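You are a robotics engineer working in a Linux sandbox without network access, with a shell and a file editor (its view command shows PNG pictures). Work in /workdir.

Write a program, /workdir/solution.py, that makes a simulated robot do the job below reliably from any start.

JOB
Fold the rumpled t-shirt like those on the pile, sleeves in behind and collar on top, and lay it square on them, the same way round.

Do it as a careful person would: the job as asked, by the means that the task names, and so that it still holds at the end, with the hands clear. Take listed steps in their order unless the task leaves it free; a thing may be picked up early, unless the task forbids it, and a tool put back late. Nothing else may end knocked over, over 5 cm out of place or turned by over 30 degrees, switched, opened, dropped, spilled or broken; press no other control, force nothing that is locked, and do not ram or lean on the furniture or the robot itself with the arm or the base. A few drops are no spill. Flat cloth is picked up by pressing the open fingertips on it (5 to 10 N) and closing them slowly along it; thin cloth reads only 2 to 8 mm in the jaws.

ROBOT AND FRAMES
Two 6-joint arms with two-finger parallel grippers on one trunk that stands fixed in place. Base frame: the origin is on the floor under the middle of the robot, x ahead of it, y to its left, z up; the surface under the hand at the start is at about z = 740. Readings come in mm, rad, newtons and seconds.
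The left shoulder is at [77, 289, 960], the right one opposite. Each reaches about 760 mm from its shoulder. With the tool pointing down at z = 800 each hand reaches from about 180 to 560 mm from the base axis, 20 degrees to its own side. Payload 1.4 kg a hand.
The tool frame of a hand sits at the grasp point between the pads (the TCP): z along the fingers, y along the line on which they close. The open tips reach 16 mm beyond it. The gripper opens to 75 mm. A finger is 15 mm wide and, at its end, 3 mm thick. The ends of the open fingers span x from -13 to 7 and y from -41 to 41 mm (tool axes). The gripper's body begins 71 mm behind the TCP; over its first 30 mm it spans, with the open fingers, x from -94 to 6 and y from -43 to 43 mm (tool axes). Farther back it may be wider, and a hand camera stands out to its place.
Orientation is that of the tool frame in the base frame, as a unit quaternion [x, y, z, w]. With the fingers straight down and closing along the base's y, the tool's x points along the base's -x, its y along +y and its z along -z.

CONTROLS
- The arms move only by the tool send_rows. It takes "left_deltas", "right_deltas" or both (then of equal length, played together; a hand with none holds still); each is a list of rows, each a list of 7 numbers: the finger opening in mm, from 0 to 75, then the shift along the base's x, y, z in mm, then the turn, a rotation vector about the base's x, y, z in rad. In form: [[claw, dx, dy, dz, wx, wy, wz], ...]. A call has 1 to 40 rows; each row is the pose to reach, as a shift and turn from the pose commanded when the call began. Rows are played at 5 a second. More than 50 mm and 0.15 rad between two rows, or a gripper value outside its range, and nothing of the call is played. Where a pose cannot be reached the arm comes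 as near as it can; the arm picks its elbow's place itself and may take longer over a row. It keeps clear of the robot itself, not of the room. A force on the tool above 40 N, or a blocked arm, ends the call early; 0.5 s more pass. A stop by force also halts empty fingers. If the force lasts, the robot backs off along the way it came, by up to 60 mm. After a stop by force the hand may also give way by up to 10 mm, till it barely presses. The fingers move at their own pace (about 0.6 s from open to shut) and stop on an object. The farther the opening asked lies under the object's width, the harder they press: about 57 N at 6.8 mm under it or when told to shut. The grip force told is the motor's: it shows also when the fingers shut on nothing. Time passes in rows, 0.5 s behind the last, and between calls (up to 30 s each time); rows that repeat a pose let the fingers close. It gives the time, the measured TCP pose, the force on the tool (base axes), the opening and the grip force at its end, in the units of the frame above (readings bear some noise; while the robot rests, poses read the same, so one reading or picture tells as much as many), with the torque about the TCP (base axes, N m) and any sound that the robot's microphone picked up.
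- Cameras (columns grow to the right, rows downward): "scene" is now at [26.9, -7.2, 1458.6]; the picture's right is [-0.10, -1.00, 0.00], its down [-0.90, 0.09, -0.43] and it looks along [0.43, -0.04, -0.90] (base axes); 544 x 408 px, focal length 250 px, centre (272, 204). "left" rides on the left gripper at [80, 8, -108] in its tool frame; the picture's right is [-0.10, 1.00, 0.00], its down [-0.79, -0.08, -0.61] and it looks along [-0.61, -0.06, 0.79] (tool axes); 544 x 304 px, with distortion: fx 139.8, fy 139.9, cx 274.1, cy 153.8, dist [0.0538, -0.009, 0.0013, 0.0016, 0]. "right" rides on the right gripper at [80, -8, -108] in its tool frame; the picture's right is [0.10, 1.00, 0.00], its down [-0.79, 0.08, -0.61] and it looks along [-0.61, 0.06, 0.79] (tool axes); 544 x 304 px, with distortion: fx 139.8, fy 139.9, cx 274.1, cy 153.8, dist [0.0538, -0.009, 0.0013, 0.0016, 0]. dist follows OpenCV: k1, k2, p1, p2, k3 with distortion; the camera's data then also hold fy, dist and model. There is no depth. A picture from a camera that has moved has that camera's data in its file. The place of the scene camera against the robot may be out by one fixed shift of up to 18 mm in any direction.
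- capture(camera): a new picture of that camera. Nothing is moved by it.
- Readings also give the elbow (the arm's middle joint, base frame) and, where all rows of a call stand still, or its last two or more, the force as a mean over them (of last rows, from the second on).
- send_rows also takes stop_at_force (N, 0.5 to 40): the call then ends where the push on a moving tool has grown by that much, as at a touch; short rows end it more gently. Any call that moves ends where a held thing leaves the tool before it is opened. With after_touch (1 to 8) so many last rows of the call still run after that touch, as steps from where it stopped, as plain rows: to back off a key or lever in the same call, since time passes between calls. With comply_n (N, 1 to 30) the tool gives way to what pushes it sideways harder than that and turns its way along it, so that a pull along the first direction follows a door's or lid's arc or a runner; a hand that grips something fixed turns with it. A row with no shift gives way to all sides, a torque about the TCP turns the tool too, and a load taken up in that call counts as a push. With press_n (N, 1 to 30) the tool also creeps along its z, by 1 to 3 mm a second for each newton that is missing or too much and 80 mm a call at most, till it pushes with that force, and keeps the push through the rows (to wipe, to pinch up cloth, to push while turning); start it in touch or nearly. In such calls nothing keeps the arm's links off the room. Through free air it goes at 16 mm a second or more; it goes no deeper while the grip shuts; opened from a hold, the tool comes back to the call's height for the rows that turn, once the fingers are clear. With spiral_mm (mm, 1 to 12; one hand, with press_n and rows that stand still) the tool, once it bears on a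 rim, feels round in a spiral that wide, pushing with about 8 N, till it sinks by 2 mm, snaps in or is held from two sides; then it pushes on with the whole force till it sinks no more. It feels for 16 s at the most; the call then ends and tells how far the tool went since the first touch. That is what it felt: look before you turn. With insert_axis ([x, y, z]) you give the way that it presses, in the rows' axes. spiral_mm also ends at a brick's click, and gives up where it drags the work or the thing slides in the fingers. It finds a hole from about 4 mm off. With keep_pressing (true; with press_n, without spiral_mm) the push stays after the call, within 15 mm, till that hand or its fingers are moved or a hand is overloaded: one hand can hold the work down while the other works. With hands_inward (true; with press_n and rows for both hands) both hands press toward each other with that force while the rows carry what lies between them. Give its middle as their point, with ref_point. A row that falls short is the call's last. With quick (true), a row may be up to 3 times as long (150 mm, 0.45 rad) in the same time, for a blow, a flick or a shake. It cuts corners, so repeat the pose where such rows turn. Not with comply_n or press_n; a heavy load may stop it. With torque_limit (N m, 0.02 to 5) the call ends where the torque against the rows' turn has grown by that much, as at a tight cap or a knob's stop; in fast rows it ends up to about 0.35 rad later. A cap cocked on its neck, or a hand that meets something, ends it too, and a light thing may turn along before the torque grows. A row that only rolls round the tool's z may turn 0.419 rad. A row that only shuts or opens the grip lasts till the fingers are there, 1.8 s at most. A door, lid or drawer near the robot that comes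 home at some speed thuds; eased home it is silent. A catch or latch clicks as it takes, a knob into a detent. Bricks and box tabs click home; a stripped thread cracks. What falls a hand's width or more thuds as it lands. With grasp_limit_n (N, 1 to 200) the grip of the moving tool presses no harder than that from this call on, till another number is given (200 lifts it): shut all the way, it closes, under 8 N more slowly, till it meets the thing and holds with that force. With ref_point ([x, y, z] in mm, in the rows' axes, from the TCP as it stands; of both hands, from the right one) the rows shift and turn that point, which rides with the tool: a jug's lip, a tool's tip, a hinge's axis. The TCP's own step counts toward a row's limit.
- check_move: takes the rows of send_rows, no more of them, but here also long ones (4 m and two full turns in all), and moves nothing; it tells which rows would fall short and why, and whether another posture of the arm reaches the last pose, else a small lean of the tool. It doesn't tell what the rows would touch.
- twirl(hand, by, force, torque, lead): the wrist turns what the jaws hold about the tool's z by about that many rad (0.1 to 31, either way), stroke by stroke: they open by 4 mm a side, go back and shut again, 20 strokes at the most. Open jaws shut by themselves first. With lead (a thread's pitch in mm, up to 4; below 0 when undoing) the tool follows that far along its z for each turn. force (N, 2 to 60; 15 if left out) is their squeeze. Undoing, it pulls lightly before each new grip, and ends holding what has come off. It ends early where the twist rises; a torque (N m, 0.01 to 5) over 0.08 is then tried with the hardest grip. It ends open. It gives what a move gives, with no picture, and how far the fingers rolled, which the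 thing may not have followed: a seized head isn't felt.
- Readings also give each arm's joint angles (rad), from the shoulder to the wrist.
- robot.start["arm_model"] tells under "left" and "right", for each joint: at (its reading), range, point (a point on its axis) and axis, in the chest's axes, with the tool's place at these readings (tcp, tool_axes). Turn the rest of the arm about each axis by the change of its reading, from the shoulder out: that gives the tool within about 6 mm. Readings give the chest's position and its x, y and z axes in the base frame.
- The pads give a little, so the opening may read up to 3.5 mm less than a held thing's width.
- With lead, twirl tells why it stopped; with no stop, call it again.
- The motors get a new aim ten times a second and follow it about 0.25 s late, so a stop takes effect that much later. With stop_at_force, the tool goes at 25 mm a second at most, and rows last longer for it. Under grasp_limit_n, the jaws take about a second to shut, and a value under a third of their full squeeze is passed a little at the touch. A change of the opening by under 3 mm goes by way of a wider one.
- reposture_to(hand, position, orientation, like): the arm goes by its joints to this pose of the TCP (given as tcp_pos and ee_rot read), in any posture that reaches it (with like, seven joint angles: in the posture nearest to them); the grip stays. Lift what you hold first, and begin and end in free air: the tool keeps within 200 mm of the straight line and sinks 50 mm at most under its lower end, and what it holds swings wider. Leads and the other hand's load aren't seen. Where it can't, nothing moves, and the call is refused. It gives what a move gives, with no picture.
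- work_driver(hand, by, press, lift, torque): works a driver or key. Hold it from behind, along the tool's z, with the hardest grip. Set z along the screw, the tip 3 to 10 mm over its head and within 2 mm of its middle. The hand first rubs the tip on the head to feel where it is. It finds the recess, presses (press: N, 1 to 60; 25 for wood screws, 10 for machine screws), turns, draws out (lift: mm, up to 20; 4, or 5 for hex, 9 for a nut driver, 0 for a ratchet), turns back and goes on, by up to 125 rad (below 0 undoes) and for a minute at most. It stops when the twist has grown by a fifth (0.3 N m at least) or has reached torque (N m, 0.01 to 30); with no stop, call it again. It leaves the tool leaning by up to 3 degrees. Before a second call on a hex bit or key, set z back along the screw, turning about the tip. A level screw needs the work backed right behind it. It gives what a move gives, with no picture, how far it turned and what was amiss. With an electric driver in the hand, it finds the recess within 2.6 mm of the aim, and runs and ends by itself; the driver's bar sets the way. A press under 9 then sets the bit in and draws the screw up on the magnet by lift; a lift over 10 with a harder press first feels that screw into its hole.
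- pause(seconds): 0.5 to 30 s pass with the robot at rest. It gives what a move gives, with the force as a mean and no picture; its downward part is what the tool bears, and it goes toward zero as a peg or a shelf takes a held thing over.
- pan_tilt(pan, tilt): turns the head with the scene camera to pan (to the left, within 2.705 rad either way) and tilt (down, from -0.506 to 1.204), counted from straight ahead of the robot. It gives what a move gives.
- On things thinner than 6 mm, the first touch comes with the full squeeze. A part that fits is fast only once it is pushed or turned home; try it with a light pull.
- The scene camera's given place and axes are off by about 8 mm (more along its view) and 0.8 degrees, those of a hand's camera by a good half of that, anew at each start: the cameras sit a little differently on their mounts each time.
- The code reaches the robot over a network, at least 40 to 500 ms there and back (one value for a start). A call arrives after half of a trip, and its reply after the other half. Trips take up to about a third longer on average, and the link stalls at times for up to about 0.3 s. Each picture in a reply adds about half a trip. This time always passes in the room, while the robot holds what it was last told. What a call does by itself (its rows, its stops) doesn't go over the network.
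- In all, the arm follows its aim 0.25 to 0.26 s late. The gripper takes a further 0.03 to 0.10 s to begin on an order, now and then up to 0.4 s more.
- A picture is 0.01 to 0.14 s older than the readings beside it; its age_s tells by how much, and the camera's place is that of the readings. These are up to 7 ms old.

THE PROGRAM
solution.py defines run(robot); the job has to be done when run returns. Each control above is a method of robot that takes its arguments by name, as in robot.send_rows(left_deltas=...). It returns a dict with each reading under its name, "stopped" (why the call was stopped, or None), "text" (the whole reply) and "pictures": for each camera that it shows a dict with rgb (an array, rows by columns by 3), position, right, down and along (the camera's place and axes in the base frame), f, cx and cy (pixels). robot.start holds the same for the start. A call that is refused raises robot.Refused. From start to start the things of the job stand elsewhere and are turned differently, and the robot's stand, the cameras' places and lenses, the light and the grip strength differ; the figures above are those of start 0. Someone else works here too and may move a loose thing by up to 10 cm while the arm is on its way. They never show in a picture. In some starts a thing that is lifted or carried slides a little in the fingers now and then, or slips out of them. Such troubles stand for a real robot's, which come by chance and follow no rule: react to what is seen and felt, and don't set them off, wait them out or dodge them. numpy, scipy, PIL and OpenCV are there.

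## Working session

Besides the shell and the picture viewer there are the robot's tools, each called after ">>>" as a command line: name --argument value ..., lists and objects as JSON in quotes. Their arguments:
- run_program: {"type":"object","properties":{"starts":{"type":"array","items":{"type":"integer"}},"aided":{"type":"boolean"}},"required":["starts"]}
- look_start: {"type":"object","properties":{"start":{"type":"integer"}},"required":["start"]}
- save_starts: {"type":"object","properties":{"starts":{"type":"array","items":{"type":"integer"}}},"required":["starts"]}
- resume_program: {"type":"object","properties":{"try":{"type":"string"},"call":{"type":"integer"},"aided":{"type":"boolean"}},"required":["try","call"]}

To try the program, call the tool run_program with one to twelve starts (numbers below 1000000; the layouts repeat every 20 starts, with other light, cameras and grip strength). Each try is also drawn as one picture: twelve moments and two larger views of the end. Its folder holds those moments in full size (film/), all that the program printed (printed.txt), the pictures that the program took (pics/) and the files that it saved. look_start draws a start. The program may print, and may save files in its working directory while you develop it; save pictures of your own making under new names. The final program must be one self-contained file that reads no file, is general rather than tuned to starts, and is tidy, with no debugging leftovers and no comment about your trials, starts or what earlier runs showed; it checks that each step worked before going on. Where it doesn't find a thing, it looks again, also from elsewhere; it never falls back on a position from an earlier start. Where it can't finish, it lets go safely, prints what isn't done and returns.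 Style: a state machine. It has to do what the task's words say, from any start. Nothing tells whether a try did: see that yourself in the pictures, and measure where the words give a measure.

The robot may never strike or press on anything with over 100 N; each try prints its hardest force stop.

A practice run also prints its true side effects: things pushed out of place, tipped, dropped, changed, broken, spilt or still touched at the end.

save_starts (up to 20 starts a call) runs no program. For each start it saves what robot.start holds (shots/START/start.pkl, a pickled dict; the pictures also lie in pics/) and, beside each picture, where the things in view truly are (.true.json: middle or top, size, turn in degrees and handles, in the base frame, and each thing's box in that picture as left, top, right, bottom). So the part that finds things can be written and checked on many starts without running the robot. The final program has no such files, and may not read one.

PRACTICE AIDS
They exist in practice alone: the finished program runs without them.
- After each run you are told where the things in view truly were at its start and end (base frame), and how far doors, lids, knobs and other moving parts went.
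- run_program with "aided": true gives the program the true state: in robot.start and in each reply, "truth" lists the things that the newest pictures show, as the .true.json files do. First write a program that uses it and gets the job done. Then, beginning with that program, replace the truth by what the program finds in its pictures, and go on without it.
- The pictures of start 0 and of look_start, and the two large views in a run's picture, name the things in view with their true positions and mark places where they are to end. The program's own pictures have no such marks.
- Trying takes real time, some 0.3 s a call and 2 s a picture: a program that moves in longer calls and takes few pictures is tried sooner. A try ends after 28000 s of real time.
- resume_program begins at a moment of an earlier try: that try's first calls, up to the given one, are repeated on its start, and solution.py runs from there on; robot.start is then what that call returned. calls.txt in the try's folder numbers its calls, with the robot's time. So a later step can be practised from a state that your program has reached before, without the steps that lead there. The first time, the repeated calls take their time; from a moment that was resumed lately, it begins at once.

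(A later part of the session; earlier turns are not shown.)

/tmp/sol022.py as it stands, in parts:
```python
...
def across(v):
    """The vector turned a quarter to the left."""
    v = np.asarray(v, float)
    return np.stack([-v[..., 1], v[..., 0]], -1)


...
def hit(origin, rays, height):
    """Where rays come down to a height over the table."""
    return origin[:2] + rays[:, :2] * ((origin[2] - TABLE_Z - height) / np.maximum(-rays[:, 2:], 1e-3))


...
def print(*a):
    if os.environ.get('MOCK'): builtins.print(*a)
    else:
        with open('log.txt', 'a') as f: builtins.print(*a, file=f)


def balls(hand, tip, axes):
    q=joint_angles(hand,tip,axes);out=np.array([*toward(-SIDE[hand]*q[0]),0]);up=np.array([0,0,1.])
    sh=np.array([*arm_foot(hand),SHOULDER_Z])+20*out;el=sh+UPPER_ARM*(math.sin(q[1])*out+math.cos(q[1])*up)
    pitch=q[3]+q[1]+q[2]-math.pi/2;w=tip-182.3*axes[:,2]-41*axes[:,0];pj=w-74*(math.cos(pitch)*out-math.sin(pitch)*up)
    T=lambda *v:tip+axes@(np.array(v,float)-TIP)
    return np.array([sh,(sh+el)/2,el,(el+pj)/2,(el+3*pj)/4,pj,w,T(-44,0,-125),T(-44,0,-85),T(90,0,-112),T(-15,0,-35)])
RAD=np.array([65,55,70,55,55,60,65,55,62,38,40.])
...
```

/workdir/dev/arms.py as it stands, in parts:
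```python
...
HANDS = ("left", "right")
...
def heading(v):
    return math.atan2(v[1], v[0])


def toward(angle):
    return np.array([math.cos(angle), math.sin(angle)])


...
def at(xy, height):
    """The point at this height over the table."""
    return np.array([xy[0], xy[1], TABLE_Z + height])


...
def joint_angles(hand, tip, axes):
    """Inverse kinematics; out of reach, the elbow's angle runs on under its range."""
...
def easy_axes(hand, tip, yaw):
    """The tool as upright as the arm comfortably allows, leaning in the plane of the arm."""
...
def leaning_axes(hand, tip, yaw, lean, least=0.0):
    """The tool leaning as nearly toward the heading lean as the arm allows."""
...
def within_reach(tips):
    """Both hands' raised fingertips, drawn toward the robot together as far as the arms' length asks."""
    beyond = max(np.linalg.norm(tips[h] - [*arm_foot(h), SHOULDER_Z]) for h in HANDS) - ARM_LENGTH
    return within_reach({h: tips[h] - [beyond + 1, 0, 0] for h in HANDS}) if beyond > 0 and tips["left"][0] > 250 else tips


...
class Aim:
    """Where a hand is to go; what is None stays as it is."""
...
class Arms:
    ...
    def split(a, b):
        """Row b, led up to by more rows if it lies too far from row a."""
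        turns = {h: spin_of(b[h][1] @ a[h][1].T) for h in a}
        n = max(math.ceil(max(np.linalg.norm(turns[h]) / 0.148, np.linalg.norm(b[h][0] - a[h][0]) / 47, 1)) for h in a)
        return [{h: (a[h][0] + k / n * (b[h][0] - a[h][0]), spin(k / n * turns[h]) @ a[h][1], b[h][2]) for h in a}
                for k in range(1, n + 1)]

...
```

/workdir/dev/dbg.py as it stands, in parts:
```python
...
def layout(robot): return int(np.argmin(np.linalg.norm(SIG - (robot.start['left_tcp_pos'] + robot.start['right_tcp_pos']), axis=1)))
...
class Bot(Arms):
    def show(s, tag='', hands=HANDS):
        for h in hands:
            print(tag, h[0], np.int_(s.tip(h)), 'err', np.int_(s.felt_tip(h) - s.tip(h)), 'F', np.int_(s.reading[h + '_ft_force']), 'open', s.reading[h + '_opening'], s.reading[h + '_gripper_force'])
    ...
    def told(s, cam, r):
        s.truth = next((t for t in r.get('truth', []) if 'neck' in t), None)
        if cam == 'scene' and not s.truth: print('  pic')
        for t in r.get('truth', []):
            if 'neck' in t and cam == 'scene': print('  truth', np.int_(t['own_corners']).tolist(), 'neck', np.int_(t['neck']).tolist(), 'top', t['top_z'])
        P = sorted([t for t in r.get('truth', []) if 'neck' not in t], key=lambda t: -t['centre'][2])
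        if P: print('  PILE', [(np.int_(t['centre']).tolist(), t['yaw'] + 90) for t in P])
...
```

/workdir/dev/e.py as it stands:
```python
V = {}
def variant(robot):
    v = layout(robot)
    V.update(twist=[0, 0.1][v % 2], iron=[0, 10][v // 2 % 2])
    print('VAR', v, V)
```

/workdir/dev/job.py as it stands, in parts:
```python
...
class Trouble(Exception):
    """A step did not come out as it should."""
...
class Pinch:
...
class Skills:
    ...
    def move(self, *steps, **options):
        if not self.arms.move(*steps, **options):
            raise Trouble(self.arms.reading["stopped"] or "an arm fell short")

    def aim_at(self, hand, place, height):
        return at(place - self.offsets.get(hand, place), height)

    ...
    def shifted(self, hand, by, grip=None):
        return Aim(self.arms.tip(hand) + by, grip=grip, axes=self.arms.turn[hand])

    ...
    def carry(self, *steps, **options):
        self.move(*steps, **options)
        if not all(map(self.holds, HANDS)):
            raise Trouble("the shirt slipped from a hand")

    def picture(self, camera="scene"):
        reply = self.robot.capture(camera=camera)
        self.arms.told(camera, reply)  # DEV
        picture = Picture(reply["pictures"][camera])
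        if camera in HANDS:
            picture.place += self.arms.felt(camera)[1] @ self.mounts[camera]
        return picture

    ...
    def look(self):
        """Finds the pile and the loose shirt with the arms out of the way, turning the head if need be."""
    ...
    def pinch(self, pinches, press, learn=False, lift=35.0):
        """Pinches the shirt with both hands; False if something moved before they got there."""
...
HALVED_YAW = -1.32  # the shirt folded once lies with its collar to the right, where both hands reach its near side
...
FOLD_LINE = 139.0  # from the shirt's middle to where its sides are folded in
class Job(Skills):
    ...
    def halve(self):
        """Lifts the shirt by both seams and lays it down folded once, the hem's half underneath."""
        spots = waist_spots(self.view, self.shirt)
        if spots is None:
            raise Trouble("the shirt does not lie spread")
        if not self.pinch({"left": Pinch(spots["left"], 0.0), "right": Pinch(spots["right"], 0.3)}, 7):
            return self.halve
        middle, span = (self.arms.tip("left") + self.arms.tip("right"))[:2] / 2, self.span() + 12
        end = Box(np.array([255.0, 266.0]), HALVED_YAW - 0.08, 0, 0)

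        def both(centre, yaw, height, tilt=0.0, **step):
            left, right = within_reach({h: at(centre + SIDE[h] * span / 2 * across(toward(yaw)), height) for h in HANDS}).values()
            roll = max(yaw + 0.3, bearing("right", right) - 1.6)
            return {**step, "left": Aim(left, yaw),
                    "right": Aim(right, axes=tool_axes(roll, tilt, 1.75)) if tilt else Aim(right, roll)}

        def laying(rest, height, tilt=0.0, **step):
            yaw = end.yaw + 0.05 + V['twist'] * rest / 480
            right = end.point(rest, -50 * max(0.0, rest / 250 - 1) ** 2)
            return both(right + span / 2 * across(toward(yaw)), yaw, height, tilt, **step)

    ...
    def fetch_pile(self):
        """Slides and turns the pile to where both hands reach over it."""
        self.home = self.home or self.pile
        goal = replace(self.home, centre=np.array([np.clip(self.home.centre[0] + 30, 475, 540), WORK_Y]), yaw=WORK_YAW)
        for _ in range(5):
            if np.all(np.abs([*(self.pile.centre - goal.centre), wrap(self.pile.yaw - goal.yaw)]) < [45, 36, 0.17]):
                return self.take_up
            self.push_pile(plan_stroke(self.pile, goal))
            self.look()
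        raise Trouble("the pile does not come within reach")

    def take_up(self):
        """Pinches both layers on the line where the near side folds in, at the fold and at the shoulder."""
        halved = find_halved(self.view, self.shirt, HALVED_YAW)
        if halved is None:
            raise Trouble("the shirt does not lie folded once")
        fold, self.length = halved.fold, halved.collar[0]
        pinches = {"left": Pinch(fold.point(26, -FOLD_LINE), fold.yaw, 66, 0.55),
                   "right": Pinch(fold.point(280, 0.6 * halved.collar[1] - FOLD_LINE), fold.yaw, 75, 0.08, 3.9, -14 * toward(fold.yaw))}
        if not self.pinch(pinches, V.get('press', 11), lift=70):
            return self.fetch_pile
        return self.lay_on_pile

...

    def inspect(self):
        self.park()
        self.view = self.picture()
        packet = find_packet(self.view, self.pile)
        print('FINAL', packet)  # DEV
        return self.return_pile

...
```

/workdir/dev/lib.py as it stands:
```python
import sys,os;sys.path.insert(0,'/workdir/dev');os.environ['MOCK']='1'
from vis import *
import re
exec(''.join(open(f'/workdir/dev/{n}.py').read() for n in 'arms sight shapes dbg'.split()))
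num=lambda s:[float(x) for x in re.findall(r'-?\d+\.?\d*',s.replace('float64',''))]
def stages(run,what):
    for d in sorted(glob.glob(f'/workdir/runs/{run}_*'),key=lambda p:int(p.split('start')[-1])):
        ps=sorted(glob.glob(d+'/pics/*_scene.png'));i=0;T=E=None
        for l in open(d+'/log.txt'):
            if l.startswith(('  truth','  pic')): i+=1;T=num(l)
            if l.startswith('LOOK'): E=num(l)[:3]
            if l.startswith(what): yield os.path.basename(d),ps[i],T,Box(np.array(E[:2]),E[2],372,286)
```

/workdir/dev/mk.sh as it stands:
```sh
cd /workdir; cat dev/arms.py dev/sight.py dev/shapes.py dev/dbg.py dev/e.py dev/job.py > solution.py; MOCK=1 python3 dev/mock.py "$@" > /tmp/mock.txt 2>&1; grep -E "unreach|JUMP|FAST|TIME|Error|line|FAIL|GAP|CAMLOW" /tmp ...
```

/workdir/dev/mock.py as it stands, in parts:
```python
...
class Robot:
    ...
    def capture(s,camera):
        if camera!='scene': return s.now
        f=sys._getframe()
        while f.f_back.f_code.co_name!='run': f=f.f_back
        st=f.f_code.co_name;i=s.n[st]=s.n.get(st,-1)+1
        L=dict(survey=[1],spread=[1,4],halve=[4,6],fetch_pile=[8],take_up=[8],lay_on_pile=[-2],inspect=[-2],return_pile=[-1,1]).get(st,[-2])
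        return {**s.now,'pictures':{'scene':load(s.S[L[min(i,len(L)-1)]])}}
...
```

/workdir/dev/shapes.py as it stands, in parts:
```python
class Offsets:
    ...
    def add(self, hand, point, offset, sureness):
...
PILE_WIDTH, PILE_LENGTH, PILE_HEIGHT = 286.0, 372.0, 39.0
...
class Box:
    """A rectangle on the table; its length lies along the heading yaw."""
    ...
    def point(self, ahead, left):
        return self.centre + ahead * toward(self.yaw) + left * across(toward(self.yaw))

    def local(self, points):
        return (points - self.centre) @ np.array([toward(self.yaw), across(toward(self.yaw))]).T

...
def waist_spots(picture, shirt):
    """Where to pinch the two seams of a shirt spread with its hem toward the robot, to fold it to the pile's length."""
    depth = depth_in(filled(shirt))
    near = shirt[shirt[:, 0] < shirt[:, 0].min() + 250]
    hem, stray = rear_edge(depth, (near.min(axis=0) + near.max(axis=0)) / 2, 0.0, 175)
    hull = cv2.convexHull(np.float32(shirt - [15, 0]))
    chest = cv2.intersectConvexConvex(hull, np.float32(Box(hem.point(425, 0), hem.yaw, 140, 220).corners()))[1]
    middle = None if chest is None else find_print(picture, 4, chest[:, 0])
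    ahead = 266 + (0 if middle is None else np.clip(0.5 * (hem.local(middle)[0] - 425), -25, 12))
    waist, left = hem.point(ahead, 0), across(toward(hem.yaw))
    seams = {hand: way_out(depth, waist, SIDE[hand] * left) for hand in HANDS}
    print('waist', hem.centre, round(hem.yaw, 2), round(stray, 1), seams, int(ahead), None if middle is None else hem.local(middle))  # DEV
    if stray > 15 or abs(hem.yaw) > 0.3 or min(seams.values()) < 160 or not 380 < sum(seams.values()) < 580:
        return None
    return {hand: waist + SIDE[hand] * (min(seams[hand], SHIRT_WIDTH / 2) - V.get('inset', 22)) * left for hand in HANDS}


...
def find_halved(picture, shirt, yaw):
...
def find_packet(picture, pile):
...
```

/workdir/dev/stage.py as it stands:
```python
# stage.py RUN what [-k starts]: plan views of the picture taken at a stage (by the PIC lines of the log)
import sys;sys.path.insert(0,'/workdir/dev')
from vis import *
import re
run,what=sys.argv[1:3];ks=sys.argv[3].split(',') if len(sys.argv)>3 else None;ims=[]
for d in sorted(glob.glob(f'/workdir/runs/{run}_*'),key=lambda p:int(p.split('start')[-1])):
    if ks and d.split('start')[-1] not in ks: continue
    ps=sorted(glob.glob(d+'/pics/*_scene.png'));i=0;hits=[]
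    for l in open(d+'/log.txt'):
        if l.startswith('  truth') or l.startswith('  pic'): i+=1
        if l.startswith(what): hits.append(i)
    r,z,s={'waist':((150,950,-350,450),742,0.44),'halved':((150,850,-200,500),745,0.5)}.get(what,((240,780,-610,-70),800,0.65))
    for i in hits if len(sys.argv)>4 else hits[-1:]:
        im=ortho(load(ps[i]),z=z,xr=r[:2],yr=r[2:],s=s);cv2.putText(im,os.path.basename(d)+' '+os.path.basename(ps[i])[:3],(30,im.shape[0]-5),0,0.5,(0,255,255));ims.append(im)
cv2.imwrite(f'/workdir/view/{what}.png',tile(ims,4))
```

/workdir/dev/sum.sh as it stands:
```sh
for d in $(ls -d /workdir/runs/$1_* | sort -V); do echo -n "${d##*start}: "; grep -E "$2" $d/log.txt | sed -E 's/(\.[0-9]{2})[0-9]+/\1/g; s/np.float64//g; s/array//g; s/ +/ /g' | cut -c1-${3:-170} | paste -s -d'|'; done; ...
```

View /workdir/view/PACKET.png

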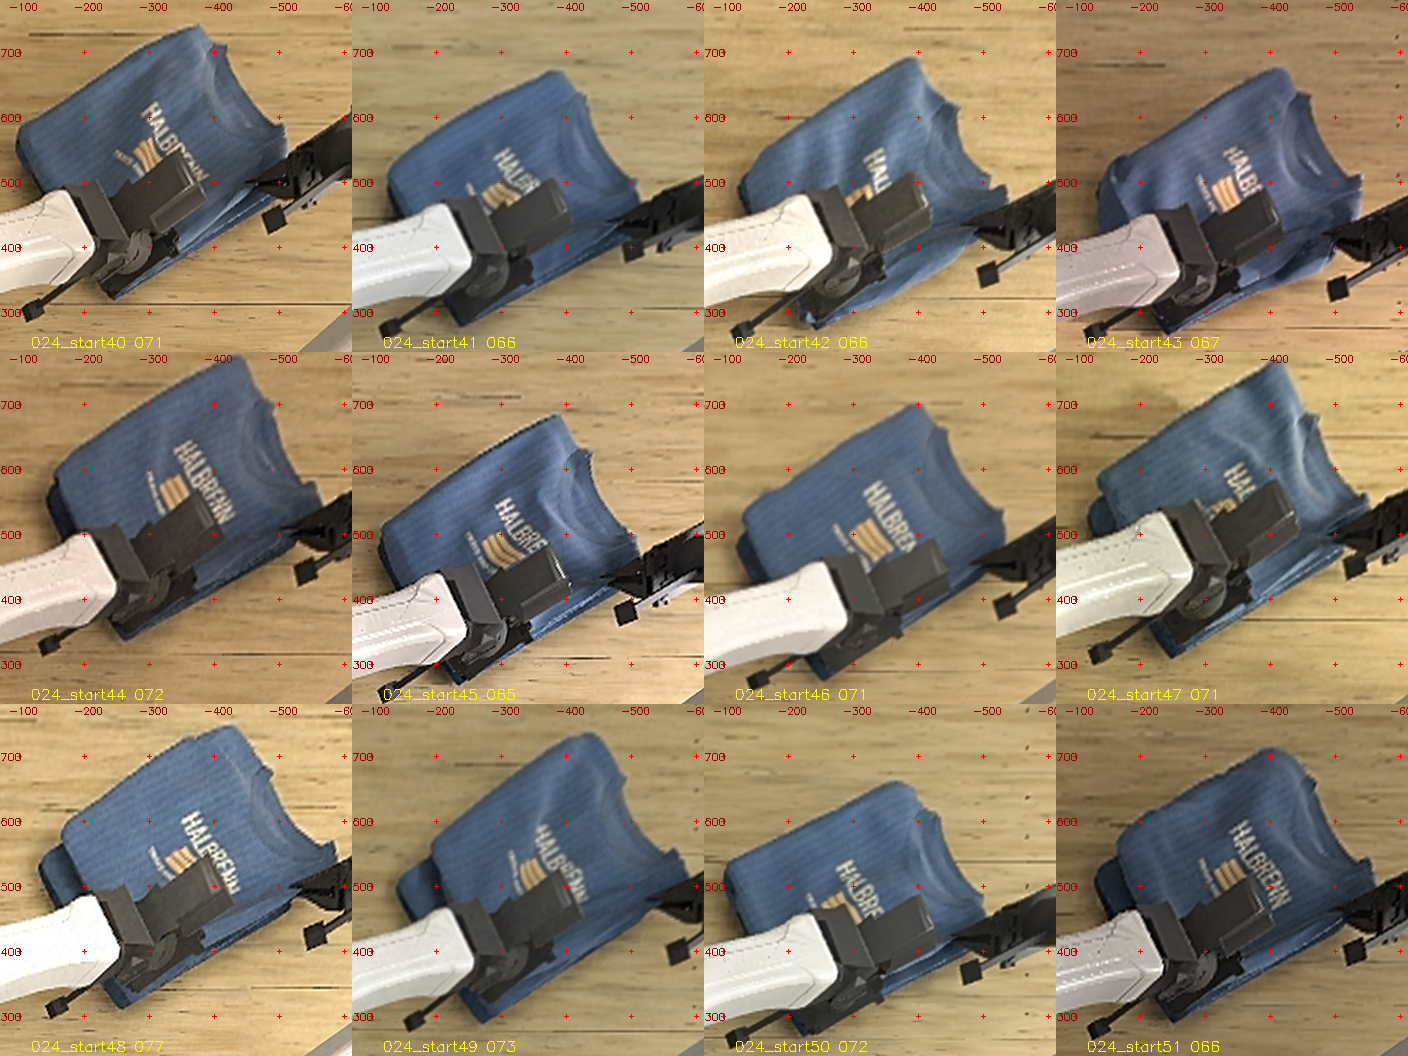

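View /workdir/view/lifted.png

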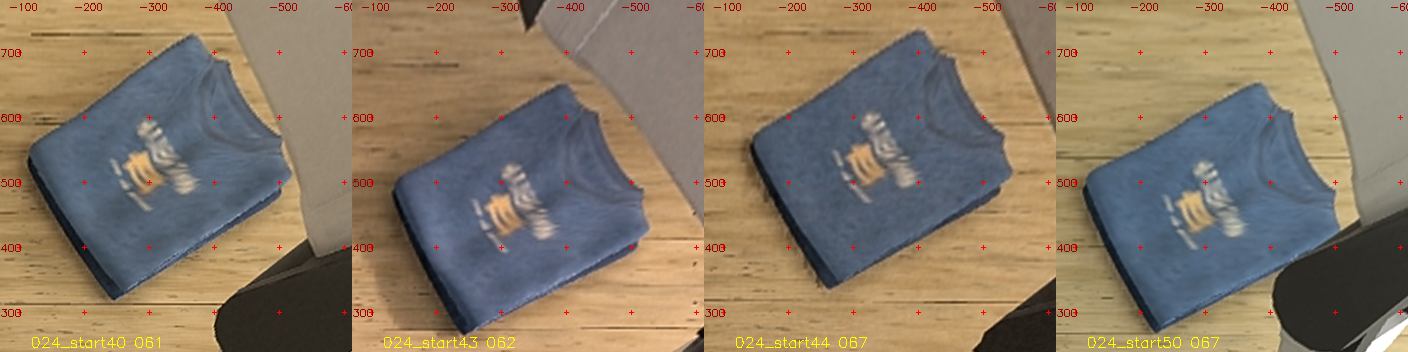

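```bash
cd /workdir/dev && sh sum.sh 024 "^LOOK" 60 | sed -E 's/: .*\|/ /' | paste -s; python3 - <<'E'
from lib import *
np.set_printoptions(precision=0)
cam=np.array([27,0,1459.])
for P in ((440,-330,-1.1),(475,-340,-1.0),(530,-365,-1.15),(500,-310,-0.85)):
  pile=Box(np.array(P[:2],float),P[2],372,286)
  for side,least in ((0,0),(0.4,0.7),(0.25,0.8)):
    tip=at(pile.point(-165,-125),62)
    a=easy_axes('left',tip,pile.yaw) if not least else leaning_axes('left',tip,pile.yaw,pile.yaw+side,least)
    B=balls('left',tip,a)
    clear=np.hypot(np.maximum(B[:,0]-155,0),np.maximum(B[:,2]-893,0)+np.maximum(870-B[:,2],0))-RAD
    pr=pile.local(hit(cam,B-cam,65))
    print(P,side,round(math.acos(-a[2,2]),2),'clear',clear[3:],'proj',pr[5],pr[6],pr[7],'camz',int(B[9,2]))
  for least in (0.6,1.05):
    tip=at(pile.point(95,-112),62);a=leaning_axes('right',tip,pile.yaw,pile.yaw+1.4,least);B=balls('right',tip,a)
    clear=np.hypot(np.maximum(B[:,0]-155,0),np.maximum(B[:,2]-893,0)+np.maximum(870-B[:,2],0))-RAD
    print('   right',round(math.acos(-a[2,2]),2),round(heading(a[:,2])-pile.yaw,2),np.degrees(joint_angles('right',tip,a)),'clear',clear[3:],'z',B[5:,2]-RAD[5:])
E
```

```text
40 LOOK [ 554. -336.6] -0.99 t 96.5	41 LOOK [ 496.8 -341.7] -1.06 t 107.8	42 LOOK [ 497.5 -344.8] -1.02 t 116.2	43 LOOK [ 484.5 -351.4] -1.08 t 102.4	44 LOOK [ 566.1 -365.1] -1.03 t 124.7	45 LOOK [ 493.1 -329.4] -1.01 t 88.1	46 LOOK [ 503.8 -340.5] -0.95 t 100.8	47 LOOK [ 543.4 -343.8] -0.99 t 108.0	48 LOOK [ 541.6 -355.8] -1.01 t 100.5	49 LOOK [ 518.8 -359.3] -0.96 t 86.0	50 LOOK [ 488.4 -330.9] -1.09 t 112.5	51 LOOK [ 517.2 -352.9] -1.03 t 94.7	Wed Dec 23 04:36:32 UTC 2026
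(440, -330, -1.1) 0 0.43 clear [124. 122. 117.  63.  55.  41.   3.  58.] proj [-85. -47.] [-99. -77.] [-105.  -90.] camz 879
(440, -330, -1.1) 0.4 0.7 clear [125. 102.  75.  11.   3.  -0. -11.  40.] proj [-177. -137.] [-162. -160.] [-150. -150.] camz 844
(440, -330, -1.1) 0.25 0.8 clear [127.  96.  60.   4.   1.   0.   8.  41.] proj [-232. -117.] [-196. -143.] [-176. -138.] camz 826
   right 0.6 1.4 [-44.  25. 123.  14.  60.  24.] clear [175. 147. 127.  95. 117. 129.  82. 167.] z [967. 891. 867. 827. 861. 805.]
   right 1.05 1.4 [-53.  31. 135. -16.  35.  26.] clear [129.  81.  39.  28.  72.  98.  51. 155.] z [903. 834. 823. 796. 814. 789.]
(475, -340, -1.0) 0 0.57 clear [117. 116. 114.  73.  72.  64.  18.  83.] proj [-120.  -45.] [-119.  -74.] [-119.  -87.] camz 860
(475, -340, -1.0) 0.4 0.71 clear [101.  91.  77.  18.  21.  24.  -2.  65.] proj [-154. -147.] [-150. -169.] [-142. -157.] camz 842
(475, -340, -1.0) 0.25 0.8 clear [111.  89.  64.  13.  19.  24.  14.  66.] proj [-207. -124.] [-182. -150.] [-165. -144.] camz 826
   right 0.6 1.4 [-41.  34. 106.  23.  60.  21.] clear [182. 172. 170. 148. 172. 184. 125. 218.] z [967. 891. 867. 827. 861. 805.]
   right 1.05 1.4 [-49.  39. 119.  -6.  35.  24.] clear [133. 103.  85.  85. 128. 154.  95. 205.] z [903. 834. 823. 796. 814. 789.]
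(530, -365, -1.15) 0 0.67 clear [121. 125. 130. 108. 117. 116.  93. 144.] proj [-166.  -42.] [-148.  -70.] [-140.  -84.] camz 843
(530, -365, -1.15) 0.4 0.73 clear [105. 103. 100.  69.  85.  92.  75. 133.] proj [-170. -108.] [-151. -133.] [-142. -130.] camz 840
(530, -365, -1.15) 0.25 0.8 clear [113. 103.  94.  73.  89.  96.  85. 135.] proj [-212.  -92.] [-178. -115.] [-163. -116.] camz 826
   right 0.6 1.4 [-39.  37. 101.  19.  63.  32.] clear [185. 181. 184. 171. 197. 210. 168. 249.] z [965. 891. 867. 827. 861. 805.]
   right 1.05 1.4 [-46.  40. 119. -20.  41.  39.] clear [132. 105.  91. 107. 151. 178. 137. 236.] z [895. 834. 823. 796. 814. 789.]
(500, -310, -0.85) 0 0.59 clear [119. 120. 120.  85.  88.  83.  21.  99.] proj [-114.  -41.] [-115.  -72.] [-116.  -86.] camz 858
(500, -310, -0.85) 0.4 0.83 clear [91. 79. 63.  5. 17. 29. 12. 76.] proj [-181. -168.] [-176. -191.] [-161. -175.] camz 825
(500, -310, -0.85) 0.25 0.8 clear [104.  87.  69.  17.  29.  38.  13.  79.] proj [-189. -136.] [-176. -163.] [-161. -154.] camz 826
   right 0.6 1.4 [-34.  41.  94.  29.  59.  19.] clear [198. 206. 220. 204. 228. 239. 165. 268.] z [968. 891. 867. 827. 861. 805.]
   right 1.05 1.4 [-41.  44. 107.   2.  34.  22.] clear [150. 140. 141. 148. 188. 211. 137. 256.] z [905. 834. 823. 796. 814. 789.]
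```

```bash
cd /workdir/dev && cp job.py job024.py && cat > ed.py <<'E'
def sub(f,a,b):
    s=open(f).read(); assert s.count(a)==1,(f,a,s.count(a)); open(f,'w').write(s.replace(a,b))
def between(f,a,b,new):
    s=open(f).read(); i=s.index(a); j=s.index(b,i) if b else len(s); open(f,'w').write(s[:i]+new+s[j:])
E
python3 - <<'E'
from ed import *
sub('shapes.py','ahead = 266 + (0 if middle is None else np.clip(0.5 * (hem.local(middle)[0] - 425), -25, 12))','ahead = 263 + (0 if middle is None else np.clip(0.7 * (hem.local(middle)[0] - 425), -25, 15))')
sub('job.py','self.span() + 12\n','max(self.span() + 12, 406)\n')
sub('job.py',"V['twist'] * rest / 480","0.1 * rest / 480")
sub('job.py',"""                return self.take_up
""","""                return self.brush_sleeve if V['brush'] else self.take_up
""")
between('job.py','    def take_up(self):','    def inspect(self):','''    def brush_sleeve(self):
        fold = find_halved(self.view, self.shirt, HALVED_YAW).fold
        print('brush')

        def step(left, height, **step):
            tip = self.aim_at("right", fold.point(245, left), height)
            tip[0] = max(tip[0], 255)
            return {**step, "right": Aim(tip, fold.yaw, 0)}

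        self.arms.move(step(-80, 130, speed=235), step(-80, 17), step(-260, 17), step(-260, 130), speed=110)
        self.look()
        return self.take_up

    def take_up(self):
        """Pinches both layers on the line where the near side folds in, at the fold and at the shoulder."""
        self.halved = find_halved(self.view, self.shirt, HALVED_YAW)
        if self.halved is None:
            raise Trouble("the shirt does not lie folded once")
        fold, aside = self.halved.fold, 0.65 * np.clip(self.halved.collar[1], -25, 35) - 5
        pinches = {"left": Pinch(fold.point(26, -FOLD_LINE), fold.yaw, 66, 0.55),
                   "right": Pinch(fold.point(280, aside - FOLD_LINE), fold.yaw, 75, 0.08, 3.9, -14 * toward(fold.yaw))}
        if not self.pinch(pinches, 11, lift=70):
            return self.fetch_pile
        return self.lay_on_pile

    def lay_on_pile(self):
        """Trails the far side out over the pile and comes back over it, so that both sides end up behind."""
        span, away = self.span() + 8, across(toward(HALVED_YAW))
        self.carry(*[{h: Aim(at(self.arms.tip(h)[:2] + out * away, height)) for h in HANDS} for out, height in ((60, 250), (100, 480))])
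        print_ahead = self.halved.collar[0] - self.halved.chest
        shift, beyond = np.array([-91 - print_ahead / 2, 16.0]), np.full(2, 4.0)

        def both(out, height, skew=0.0, **step):
            low = height < 100
            places = {"left": self.pile.point(shift[0], out - FOLD_LINE + skew - 3),
                      "right": self.pile.point(shift[0] + span, out - FOLD_LINE - skew + V['rin'])}
            left, right = within_reach({h: self.aim_at(h, places[h], PILE_HEIGHT + height - V['rlow'] * (h == "right")) for h in HANDS}).values()
            yaw = self.pile.yaw
            return {**step, "left": Aim(left, axes=leaning_axes("left", left, yaw, yaw + 0.15, 0.8)) if low else Aim(left, yaw),
                    "right": Aim(right, axes=leaning_axes("right", right, yaw, yaw + 1.4, V['lean'] if low else 0.6))}

        self.carry(both(60, 510), {"rows": 2}, speed=170)
        for attempt in range(3):
            self.arms.show('hang')  # DEV
            high, skew = 232 + np.clip(2.2 * beyond.mean() - shift[1], -70, 70), np.clip(beyond[0] - beyond[1], -30, 30)
            self.carry(both(110, 440), both(260, 100 + high, skew / 2), both(365, high, skew), speed=200)
            self.carry(both(232, 232), both(10 + shift[1], 40, speed=170), both(shift[1], 26, speed=100), speed=200)
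            self.arms.show('laid')  # DEV
            packet = find_packet(self.picture(), self.pile)
            print('PACKET', packet, 'with', shift, beyond)  # DEV
            off = 0.0 if packet.shift is None else packet.shift[0] - (print_ahead - 127) / 2
            if attempt == 2 or (np.abs(packet.far - [0, 3]).max() < 14 and packet.beyond.max() < 15 and abs(off) < 8):
                break
            beyond -= 0.7 * np.clip(packet.far - [0, 3], -35, 35)
            shift += [-np.clip(off, -35, 35), 0.7 * np.clip(packet.beyond[3] - 5, 0, 20)]
            self.carry(both(60, 200), both(100, 400), both(60, 510), {"rows": 2})
        out = -across(toward(self.pile.yaw))
        self.arms.move({h: Aim(grip=24) for h in HANDS},
                       {"speed": 100, **{h: self.shifted(h, [*(V['sweep'] * out), 14]) for h in HANDS}},
                       {h: self.shifted(h, [*(V['sweep'] * out), 65], 60) for h in HANDS})
        self.picture('left'); self.picture('right')  # DEV
        self.arms.move({h: self.shifted(h, [20, 10, 70]) for h in HANDS}, {"left": Aim([330, 0, 980], -0.5)})
        return self.inspect

''')
sub('dbg.py',"'top', t['top_z'])","'top', t['top_z'], 'corners', np.int_(t['corners']).tolist(), 'centre', t['centre'])")
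open('e.py','w').write('''V = {}
def variant(robot):
    v = int(np.asarray(robot.start['pictures']['scene']['rgb']).sum()) % 12
    V.update(brush=v % 2, **[dict(lean=1.05, rin=11, rlow=3, sweep=40), dict(lean=1.05, rin=11, rlow=3, sweep=40), dict(lean=0.6, rin=4, rlow=0, sweep=40)][v % 3])
    print('VAR', layout(robot), V)
''')
E
cd ..; sh dev/mk.sh 16 17
```

```text
  CAMLOW left 762 [668.7  85.8 755. ]
  CAMLOW left 772 [668.7  85.8 775. ]
  GAP 16 [3 1 9] [661.1 357.1 827. ] [255. 266. 827.]
TIME 183.50000000000003
  CAMLOW left 747 [691.8  65.9 755. ]
  CAMLOW left 757 [691.8  65.9 775. ]
  GAP 16 [3 1 9] [666.9 358.5 827. ] [255. 266. 827.]
FAIL brush_sleeve the pile and the shirt are not both in sight
TIME 81.3
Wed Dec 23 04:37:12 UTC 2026
```

```bash
cd /workdir && sed -i 's/take_up=\[8\]/take_up=[8],brush_sleeve=[8]/' dev/mock.py && sed -i 's/\[-91 - print_ahead/[-88 - print_ahead/' dev/job.py && P=490,-340,-1.0 sh dev/mk.sh 17
```

```text
  CAMLOW left 747 [691.8  65.9 755. ]
  CAMLOW left 757 [691.8  65.9 775. ]
  GAP 16 [3 1 9] [666.9 358.5 827. ] [255. 266. 827.]
TIME 194.69999999999996
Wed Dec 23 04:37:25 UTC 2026
```

>>> run_program --starts '[52,53,54,55,56,57,58,59,60,61,62,63]' --aided true

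```text
start 52: the program ran to its end; ended at 173 s after 68 calls; force stops 0; side effects: none; picture: runs/025_start52/film.png
truly, at the start (base frame, mm): blue t-shirt middle [459.0, 47.0, 753.0], its own corners (two of the hem, then the upper outer ends) [[696.0, 146.0, 742.0], [605.0, -282.0, 742.0], [288.0, -23.0, 741.0], [341.0, -25.0, 751.0]], the middle of its top edge [360.0, 221.0, 747.0], 46% lying open
truly, at the end (base frame, mm): blue t-shirt middle [504.0, -493.0, 791.0], its own corners (two of the hem, then the upper outer ends) [[641.0, -425.0, 781.0], [626.0, -493.0, 782.0], [566.0, -405.0, 792.0], [557.0, -508.0, 780.0]], the middle of its top edge [686.0, -506.0, 781.0], 28% lying open; folded blue t-shirt middle [535.0, -494.0, 769.0], turned -88.0 degrees; folded blue t-shirt middle [536.0, -498.0, 749.0], turned -93.0 degrees

start 53: the program ran to its end; ended at 179 s after 68 calls; force stops 0; side effects: none; picture: runs/025_start53/film.png
truly, at the start (base frame, mm): blue t-shirt middle [364.0, 24.0, 753.0], its own corners (two of the hem, then the upper outer ends) [[599.0, 127.0, 742.0], [514.0, -303.0, 742.0], [194.0, -49.0, 741.0], [246.0, -50.0, 751.0]], the middle of its top edge [262.0, 197.0, 747.0], 46% lying open; folded blue t-shirt middle [445.0, -521.0, 769.0], turned -84.0 degrees; folded blue t-shirt middle [450.0, -523.0, 749.0], turned -86.0 degrees
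truly, at the end (base frame, mm): blue t-shirt middle [433.0, -525.0, 793.0], its own corners (two of the hem, then the upper outer ends) [[541.0, -488.0, 781.0], [522.0, -555.0, 798.0], [504.0, -598.0, 787.0], [499.0, -535.0, 780.0]], the middle of its top edge [621.0, -497.0, 781.0], 31% lying open; folded blue t-shirt middle [450.0, -519.0, 769.0], turned -79.0 degrees; folded blue t-shirt middle [454.0, -516.0, 749.0], turned -83.0 degrees

start 54: the program ran to its end; ended at 162 s after 64 calls; force stops 0; side effects: none; picture: runs/025_start54/film.png
truly, at the start (base frame, mm): blue t-shirt middle [411.0, 14.0, 753.0], its own corners (two of the hem, then the upper outer ends) [[651.0, 105.0, 742.0], [544.0, -320.0, 742.0], [237.0, -50.0, 741.0], [290.0, -54.0, 751.0]], the middle of its top edge [318.0, 191.0, 747.0], 46% lying open; folded blue t-shirt middle [469.0, -559.0, 769.0], turned -88.0 degrees
truly, at the end (base frame, mm): blue t-shirt middle [450.0, -557.0, 791.0], its own corners (two of the hem, then the upper outer ends) [[560.0, -509.0, 781.0], [557.0, -591.0, 794.0], [520.0, -524.0, 795.0], [499.0, -556.0, 786.0]], the middle of its top edge [637.0, -516.0, 781.0], 30% lying open; folded blue t-shirt middle [475.0, -547.0, 769.0], turned -80.0 degrees; folded blue t-shirt middle [479.0, -542.0, 749.0], turned -84.0 degrees

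start 55: the program ran to its end; ended at 115 s after 45 calls; force stops 0; side effects: shirt pile was pushed out of place; picture: runs/025_start55/film.png
truly, at the start (base frame, mm): blue t-shirt middle [364.0, -59.0, 753.0], its own corners (two of the hem, then the upper outer ends) [[601.0, 40.0, 742.0], [510.0, -388.0, 742.0], [193.0, -129.0, 741.0], [246.0, -131.0, 751.0]], the middle of its top edge [265.0, 115.0, 747.0], 46% lying open; folded blue t-shirt middle [404.0, -613.0, 769.0], turned -95.0 degrees; folded blue t-shirt middle [408.0, -628.0, 749.0], turned -97.0 degrees
truly, at the end (base frame, mm): blue t-shirt middle [376.0, 136.0, 750.0], its own corners (two of the hem, then the upper outer ends) [[563.0, 74.0, 741.0], [141.0, -6.0, 741.0], [174.0, 29.0, 759.0], [574.0, 140.0, 743.0]], the middle of its top edge [401.0, -51.0, 743.0], 44% lying open; folded blue t-shirt middle [460.0, -347.0, 749.0], turned -152.0 degrees; folded blue t-shirt middle [471.0, -345.0, 769.0], turned -150.0 degrees

start 56: the program ran to its end; ended at 174 s after 69 calls; force stops 0; side effects: none; picture: runs/025_start56/film.png
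truly, at the start (base frame, mm): blue t-shirt middle [448.0, 31.0, 753.0], its own corners (two of the hem, then the upper outer ends) [[671.0, 158.0, 742.0], [631.0, -278.0, 742.0], [286.0, -59.0, 741.0], [339.0, -54.0, 751.0]], the middle of its top edge [329.0, 192.0, 747.0], 46% lying open
truly, at the end (base frame, mm): blue t-shirt middle [443.0, -505.0, 790.0], its own corners (two of the hem, then the upper outer ends) [[601.0, -447.0, 781.0], [545.0, -499.0, 782.0], [511.0, -436.0, 788.0], [509.0, -546.0, 780.0]], the middle of its top edge [624.0, -549.0, 781.0], 29% lying open; folded blue t-shirt middle [471.0, -513.0, 769.0], turned -94.0 degrees; folded blue t-shirt middle [474.0, -523.0, 749.0], turned -98.0 degrees

start 57: the program ran to its end; ended at 194 s after 73 calls; force stops 1, the hardest at 40 N; side effects: none; picture: runs/025_start57/film.png
truly, at the start (base frame, mm): blue t-shirt middle [453.0, 25.0, 753.0], its own corners (two of the hem, then the upper outer ends) [[698.0, 103.0, 742.0], [569.0, -316.0, 742.0], [277.0, -30.0, 741.0], [329.0, -37.0, 751.0]], the middle of its top edge [370.0, 207.0, 747.0], 46% lying open; folded blue t-shirt middle [422.0, -514.0, 769.0], turned -89.0 degrees; folded blue t-shirt middle [428.0, -522.0, 749.0], turned -92.0 degrees
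truly, at the end (base frame, mm): blue t-shirt middle [402.0, -491.0, 790.0], its own corners (two of the hem, then the upper outer ends) [[545.0, -391.0, 781.0], [494.0, -472.0, 787.0], [437.0, -412.0, 791.0], [496.0, -458.0, 780.0]], the middle of its top edge [581.0, -501.0, 781.0], 30% lying open; folded blue t-shirt middle [429.0, -494.0, 769.0], turned -79.0 degrees; folded blue t-shirt middle [433.0, -490.0, 749.0], turned -82.0 degrees

start 58: the program ran to its end; ended at 166 s after 68 calls; force stops 0; side effects: none; picture: runs/025_start58/film.png
truly, at the start (base frame, mm): blue t-shirt middle [441.0, 12.0, 753.0], its own corners (two of the hem, then the upper outer ends) [[676.0, 114.0, 742.0], [590.0, -316.0, 742.0], [271.0, -61.0, 741.0], [323.0, -62.0, 751.0]], the middle of its top edge [340.0, 184.0, 747.0], 46% lying open
truly, at the end (base frame, mm): blue t-shirt middle [479.0, -551.0, 791.0], its own corners (two of the hem, then the upper outer ends) [[612.0, -472.0, 781.0], [570.0, -526.0, 795.0], [544.0, -492.0, 793.0], [562.0, -578.0, 780.0]], the middle of its top edge [665.0, -531.0, 781.0], 29% lying open; folded blue t-shirt middle [512.0, -545.0, 769.0], turned -75.0 degrees; folded blue t-shirt middle [512.0, -542.0, 749.0], turned -80.0 degrees

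start 59: the program ran to its end; ended at 201 s after 76 calls; force stops 0; side effects: none; picture: runs/025_start59/film.png
truly, at the start (base frame, mm): blue t-shirt middle [400.0, 9.0, 753.0], its own corners (two of the hem, then the upper outer ends) [[633.0, 116.0, 742.0], [556.0, -315.0, 742.0], [231.0, -67.0, 741.0], [284.0, -66.0, 751.0]], the middle of its top edge [295.0, 180.0, 747.0], 46% lying open
truly, at the end (base frame, mm): blue t-shirt middle [389.0, -533.0, 791.0], its own corners (two of the hem, then the upper outer ends) [[506.0, -475.0, 781.0], [474.0, -523.0, 793.0], [457.0, -482.0, 797.0], [452.0, -536.0, 788.0]], the middle of its top edge [581.0, -539.0, 781.0], 30% lying open; folded blue t-shirt middle [423.0, -529.0, 769.0], turned -84.0 degrees; folded blue t-shirt middle [425.0, -526.0, 749.0], turned -89.0 degrees

start 60: the program ran to its end; ended at 186 s after 71 calls; force stops 0; side effects: none; picture: runs/025_start60/film.png
truly, at the start (base frame, mm): blue t-shirt middle [454.0, 0.0, 753.0], its own corners (two of the hem, then the upper outer ends) [[685.0, 111.0, 742.0], [616.0, -321.0, 742.0], [287.0, -79.0, 741.0], [340.0, -78.0, 751.0]], the middle of its top edge [347.0, 169.0, 747.0], 46% lying open; folded blue t-shirt middle [506.0, -534.0, 769.0], turned -92.0 degrees; folded blue t-shirt middle [511.0, -545.0, 749.0], turned -95.0 degrees
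truly, at the end (base frame, mm): blue t-shirt middle [464.0, -506.0, 793.0], its own corners (two of the hem, then the upper outer ends) [[574.0, -502.0, 781.0], [555.0, -491.0, 797.0], [515.0, -422.0, 794.0], [517.0, -532.0, 780.0]], the middle of its top edge [654.0, -508.0, 781.0], 27% lying open; folded blue t-shirt middle [513.0, -525.0, 769.0], turned -87.0 degrees; folded blue t-shirt middle [516.0, -525.0, 749.0], turned -91.0 degrees

start 61: the program ran to its end; ended at 215 s after 81 calls; force stops 2, the hardest at 50 N; side effects: none; picture: runs/025_start61/film.png
truly, at the start (base frame, mm): blue t-shirt middle [454.0, 5.0, 753.0], its own corners (two of the hem, then the upper outer ends) [[681.0, 125.0, 742.0], [627.0, -310.0, 742.0], [290.0, -80.0, 741.0], [342.0, -77.0, 751.0]], the middle of its top edge [340.0, 170.0, 747.0], 46% lying open
truly, at the end (base frame, mm): blue t-shirt middle [410.0, -534.0, 794.0], its own corners (two of the hem, then the upper outer ends) [[538.0, -499.0, 781.0], [481.0, -516.0, 798.0], [419.0, -463.0, 808.0], [504.0, -507.0, 780.0]], the middle of its top edge [587.0, -543.0, 781.0], 27% lying open; folded blue t-shirt middle [443.0, -551.0, 769.0], turned -84.0 degrees; folded blue t-shirt middle [447.0, -549.0, 749.0], turned -88.0 degrees

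start 62: the program ran to its end; ended at 158 s after 64 calls; force stops 0; side effects: none; picture: runs/025_start62/film.png
truly, at the start (base frame, mm): blue t-shirt middle [424.0, 10.0, 753.0], its own corners (two of the hem, then the upper outer ends) [[649.0, 134.0, 742.0], [603.0, -302.0, 742.0], [262.0, -78.0, 741.0], [314.0, -74.0, 751.0]], the middle of its top edge [308.0, 173.0, 747.0], 46% lying open
truly, at the end (base frame, mm): blue t-shirt middle [423.0, -543.0, 793.0], its own corners (two of the hem, then the upper outer ends) [[550.0, -489.0, 781.0], [527.0, -560.0, 794.0], [476.0, -477.0, 798.0], [503.0, -529.0, 780.0]], the middle of its top edge [603.0, -541.0, 781.0], 30% lying open; folded blue t-shirt middle [438.0, -544.0, 769.0], turned -79.0 degrees; folded blue t-shirt middle [442.0, -537.0, 749.0], turned -83.0 degrees

start 63: the program ran to its end; ended at 182 s after 71 calls; force stops 0; side effects: none; picture: runs/025_start63/film.png
truly, at the start (base frame, mm): blue t-shirt middle [385.0, 79.0, 753.0], its own corners (two of the hem, then the upper outer ends) [[630.0, 154.0, 742.0], [496.0, -263.0, 742.0], [208.0, 26.0, 741.0], [260.0, 20.0, 751.0]], the middle of its top edge [304.0, 262.0, 747.0], 46% lying open
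truly, at the end (base frame, mm): blue t-shirt middle [382.0, -505.0, 792.0], its own corners (two of the hem, then the upper outer ends) [[522.0, -474.0, 781.0], [469.0, -565.0, 783.0], [446.0, -478.0, 796.0], [465.0, -521.0, 780.0]], the middle of its top edge [562.0, -514.0, 781.0], 29% lying open; folded blue t-shirt middle [411.0, -505.0, 769.0], turned -88.0 degrees; folded blue t-shirt middle [415.0, -508.0, 749.0], turned -92.0 degrees
```

```bash
cd /workdir && cat > dev/lay.py <<'E'
import sys,re,glob,numpy as np
num=lambda s:[float(x) for x in re.findall(r'-?\d+\.?\d*',s.replace('float64',''))]
f=lambda v:','.join(str(int(round(x))) for x in v)
for d in sorted(glob.glob(f'/workdir/runs/{sys.argv[1]}_*'),key=lambda p:int(p.split('start')[-1])):
    P=None;k=d.split('start')[-1]
    for l in open(d+'/log.txt'):
        if l.startswith('VAR'): print(k,re.sub("[ ':{}]",'',l[4:-1]),end=' ')
        if l.startswith('halved'): n=num(l);print('pf',int(n[4]),'L',f(n[5:7]),end=' ')
        if l.startswith(('FAIL','  NOTE')): print(re.sub(r".*\((left|right) hand\): the",r'\1',l.strip())[:45],end=' ')
        if l.startswith('  PILE'): P=num(l)[:4]
        if l.startswith('  truth'): T=num(l)
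        if P is None: continue
        a=np.radians(P[3]);R=np.array([[np.cos(a),np.sin(a)],[-np.sin(a),np.cos(a)]]);loc=lambda p:f(R@(np.array(p[:2])-P[:2]))
        if l.startswith('laid l'): n=num(l);L=loc(np.add(n[:2],n[3:5]))
        if l.startswith('laid r'): n=num(l);Rr=loc(np.add(n[:2],n[3:5]));o=n[9]
        if l.startswith('PACKET') and len(sys.argv)>2: n=num(l);print('\n   held L',L,'R',Rr,o,'neck',loc(T[12:14]),'far',f(n[:2]),'bey',f(n[2:6]),'cr',f(n[6:7]),'sh',f(n[7:9]),end='')
        if l.startswith('FINAL'):
            n=num(l);print('\n   FINAL neck',loc(T[12:14]),'hem',loc(T[0:2]),loc(T[3:5]),'slv',loc(T[6:8]),loc(T[9:11]),'top',int(T[15]),'corn',*sorted(loc(T[16+3*i:18+3*i]) for i in range(4)),'far',f(n[:2]),'bey',f(n[2:6]),'cr',f(n[6:7]),'sh',f(n[7:9]),end=' ')
    print()
E
python3 dev/lay.py 025 1; python3 dev/stage.py 025 FINAL; python3 dev/stage.py 025 halved $(grep -l "'brush': 1" runs/025*/log.txt | sed -E 's/.*start([0-9]+).*/\1/' | paste -s -d,) 1
```

```text
52 12brush0,lean1.05,rin11,rlow3,sweep40 pf 135 L 346,20 
   held L -167,191 R -6,-3 5.8 neck 164,-24 far 18,12 bey -16,20,-8,2 cr 5 sh 20,-24
   held L -180,-129 R 72,-120 5.5 neck 148,-20 far 3,4 bey -34,8,-8,2 cr 5 sh 3,-23
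   FINAL neck 149,-19 hem 108,63 90,-3 slv 34,88 20,-14 top 820 corn -191,118 -198,-132 129,-142 135,125 far 3,4 bey -34,9,-6,2 cr 5 sh 3,-24 
53 6brush0,lean1.05,rin11,rlow3,sweep40 pf 164 L 389,4 
   held L -181,-122 R 78,-124 5.6 neck 172,-23 far 1,3 bey 8,7,-5,18 cr 5 sh 24,-17
   held L -188,-113 R 73,-115 5.2 neck 167,-12 far -1,6 bey 4,12,-5,8 cr 5 sh 21,-6
   FINAL neck 168,-11 hem 96,13 64,-49 slv 39,-87 44,-25 top 822 corn -169,129 -191,-127 127,-144 165,128 far 0,6 bey 4,12,-4,10 cr 5 sh 18,-4 
54 5brush0,lean1.05,rin11,rlow3,sweep40 pf 154 L 370,12 
   held L -178,-126 R 89,-123 5.2 neck 163,2 far -4,-7 bey -16,-1,-8,2 cr 6 sh 21,2
   FINAL neck 163,4 hem 89,23 74,-57 slv 48,15 23,-13 top 818 corn -181,-152 -192,121 140,-143 162,127 far -6,-7 bey -18,-2,-7,5 cr 6 sh 18,1 
55 15brush1,lean0.6,rin4,rlow0,sweep40 pf 156 L 380,12 pf 159 L 379,20 NOTE ['left hand out of reach, approached as  FAIL take_up an arm fell short 
56 19brush0,lean1.05,rin11,rlow3,sweep40 left held thing left the tool; the commanded  pf 143 L 362,22 
   held L -164,-127 R 95,-117 5.0 neck 168,-26 far 4,7 bey -19,8,-11,-1 cr 6 sh 23,-11
   held L -178,-128 R 81,-117 4.8 neck 156,-26 far 1,5 bey -27,6,-10,-2 cr 7 sh 7,-12
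   FINAL neck 157,-25 hem 128,75 75,20 slv 37,80 43,-30 top 816 corn -179,129 -191,-131 140,-149 142,148 far 0,4 bey -27,5,-8,0 cr 8 sh 7,-10 
57 5brush0,lean1.05,rin11,rlow3,sweep40 pf 126 L 328,36 right held thing left the tool; the commanded 
   held L -151,-122 R 97,-117 6.0 neck 175,-43 far 14,24 bey 13,28,-5,2 cr 9 sh 30,-12
   held L -183,-124 R 65,-118 6.0 neck 141,-40 far 9,20 bey -20,23,-5,2 cr 5 sh -3,-15
   held L -180,-124 R 69,-118 5.8 neck 146,-40 far 9,18 bey -16,24,-6,1 cr 5 sh -2,-16NOTE ["left hand out of reach, approached as  
   FINAL neck 146,-38 hem 134,78 68,7 slv 24,79 72,21 top 816 corn -159,144 -201,-121 125,-159 141,142 far 10,18 bey -24,24,6,3 cr 4 sh -2,-15 right force on the tool passed its limit at 4 
58 19brush0,lean0.6,rin4,rlow0,sweep40 pf 132 L 346,36 
   held L -152,-121 R 97,-121 4.9 neck 173,-28 far 7,9 bey 5,12,-1,7 cr 5 sh 28,-3
   held L -180,-119 R 74,-121 4.8 neck 151,-27 far 2,2 bey -16,4,-2,6 cr 4 sh 5,-3
   FINAL neck 151,-26 hem 116,46 62,4 slv 44,44 40,-44 top 823 corn -177,128 -213,-115 125,-146 148,132 far 3,2 bey -16,5,5,7 cr 4 sh 4,-2 
59 2brush0,lean0.6,rin4,rlow0,sweep40 pf 158 L 360,30 
   held L -184,-119 R 60,-127 5.0 neck 144,-33 far 5,-16 bey -35,10,-3,0 cr 6 sh 8,-28
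   held L -176,-118 R 68,-128 4.5 neck 151,-29 far 2,-13 bey -32,4,-10,0 cr 6 sh 17,-28
   held L -179,-119 R 64,-127 4.2 neck 150,-30 far 5,-10 bey -31,8,-8,-1 cr 6 sh 12,-27
   FINAL neck 152,-28 hem 89,45 52,0 slv 39,44 28,-9 top 826 corn -175,143 -205,-123 127,-155 135,116 far 6,-10 bey -28,8,-6,13 cr 5 sh 13,-26 
60 5brush1,lean1.05,rin11,rlow3,sweep40 pf 135 L 357,12 pf 143 L 363,18 
   held L -151,263 R 2,65 4.0 neck 172,3 far 9,6 bey 6,14,-6,2 cr 7 sh 42,-3
   held L -199,-118 R 52,-109 3.6 neck 139,10 far 6,6 bey -28,11,9,1 cr 6 sh 6,-1
   FINAL neck 140,13 hem 63,21 44,32 slv 5,103 4,-7 top 823 corn -202,131 -210,-125 126,132 137,-83 far 5,1 bey -25,8,4,7 cr 6 sh 5,-2 
61 2brush1,lean1.05,rin11,rlow3,sweep40 right force on the tool passed its limit at 4 pf 132 L 333,36 pf 143 L 333,36 
   held L -163,-113 R 86,-116 4.6 neck 153,-13 far 18,22 bey -7,28,-1,2 cr 6 sh 24,6
   held L -180,-114 R 69,-116 4.4 neck 140,-13 far 15,14 bey -24,22,-2,1 cr 7 sh 7,4
   held L -178,-115 R 72,-116 4.1 neck 140,-11 far 11,14 bey -26,16,-4,1 cr 7 sh 14,2NOTE ["left hand out of reach, approached as  
   FINAL neck 141,-10 hem 99,42 41,30 slv -16,90 65,38 top 831 corn -171,130 -207,-117 124,-119 129,141 far 12,15 bey -24,17,-2,3 cr 7 sh 12,4 right force on the tool passed its limit at 5 right held thing left the tool; the commanded 
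62 13brush0,lean1.05,rin11,rlow3,sweep40 pf 145 L 359,18 
   held L -160,-128 R 88,-123 5.0 neck 162,-28 far 0,8 bey 4,12,-6,4 cr 6 sh 17,-14
   FINAL neck 162,-28 hem 121,34 85,-32 slv 49,60 67,3 top 819 corn -152,123 -194,-117 132,-153 157,128 far -1,8 bey 3,11,-4,4 cr 7 sh 15,-13 
63 12brush1,lean1.05,rin11,rlow3,sweep40 pf 147 L 357,20 pf 151 L 358,12 
   held L -157,-124 R 97,-122 5.5 neck 172,-15 far -12,-6 bey 7,-5,-6,5 cr 6 sh 34,-8
   held L -180,-124 R 73,-120 5.2 neck 152,-13 far -3,3 bey -9,4,-4,5 cr 5 sh 6,-9
   FINAL neck 151,-14 hem 113,28 59,-62 slv 36,26 54,-17 top 816 corn -175,127 -210,-122 112,-150 143,129 far -2,2 bey -10,4,4,14 cr 6 sh 0,-5 
```

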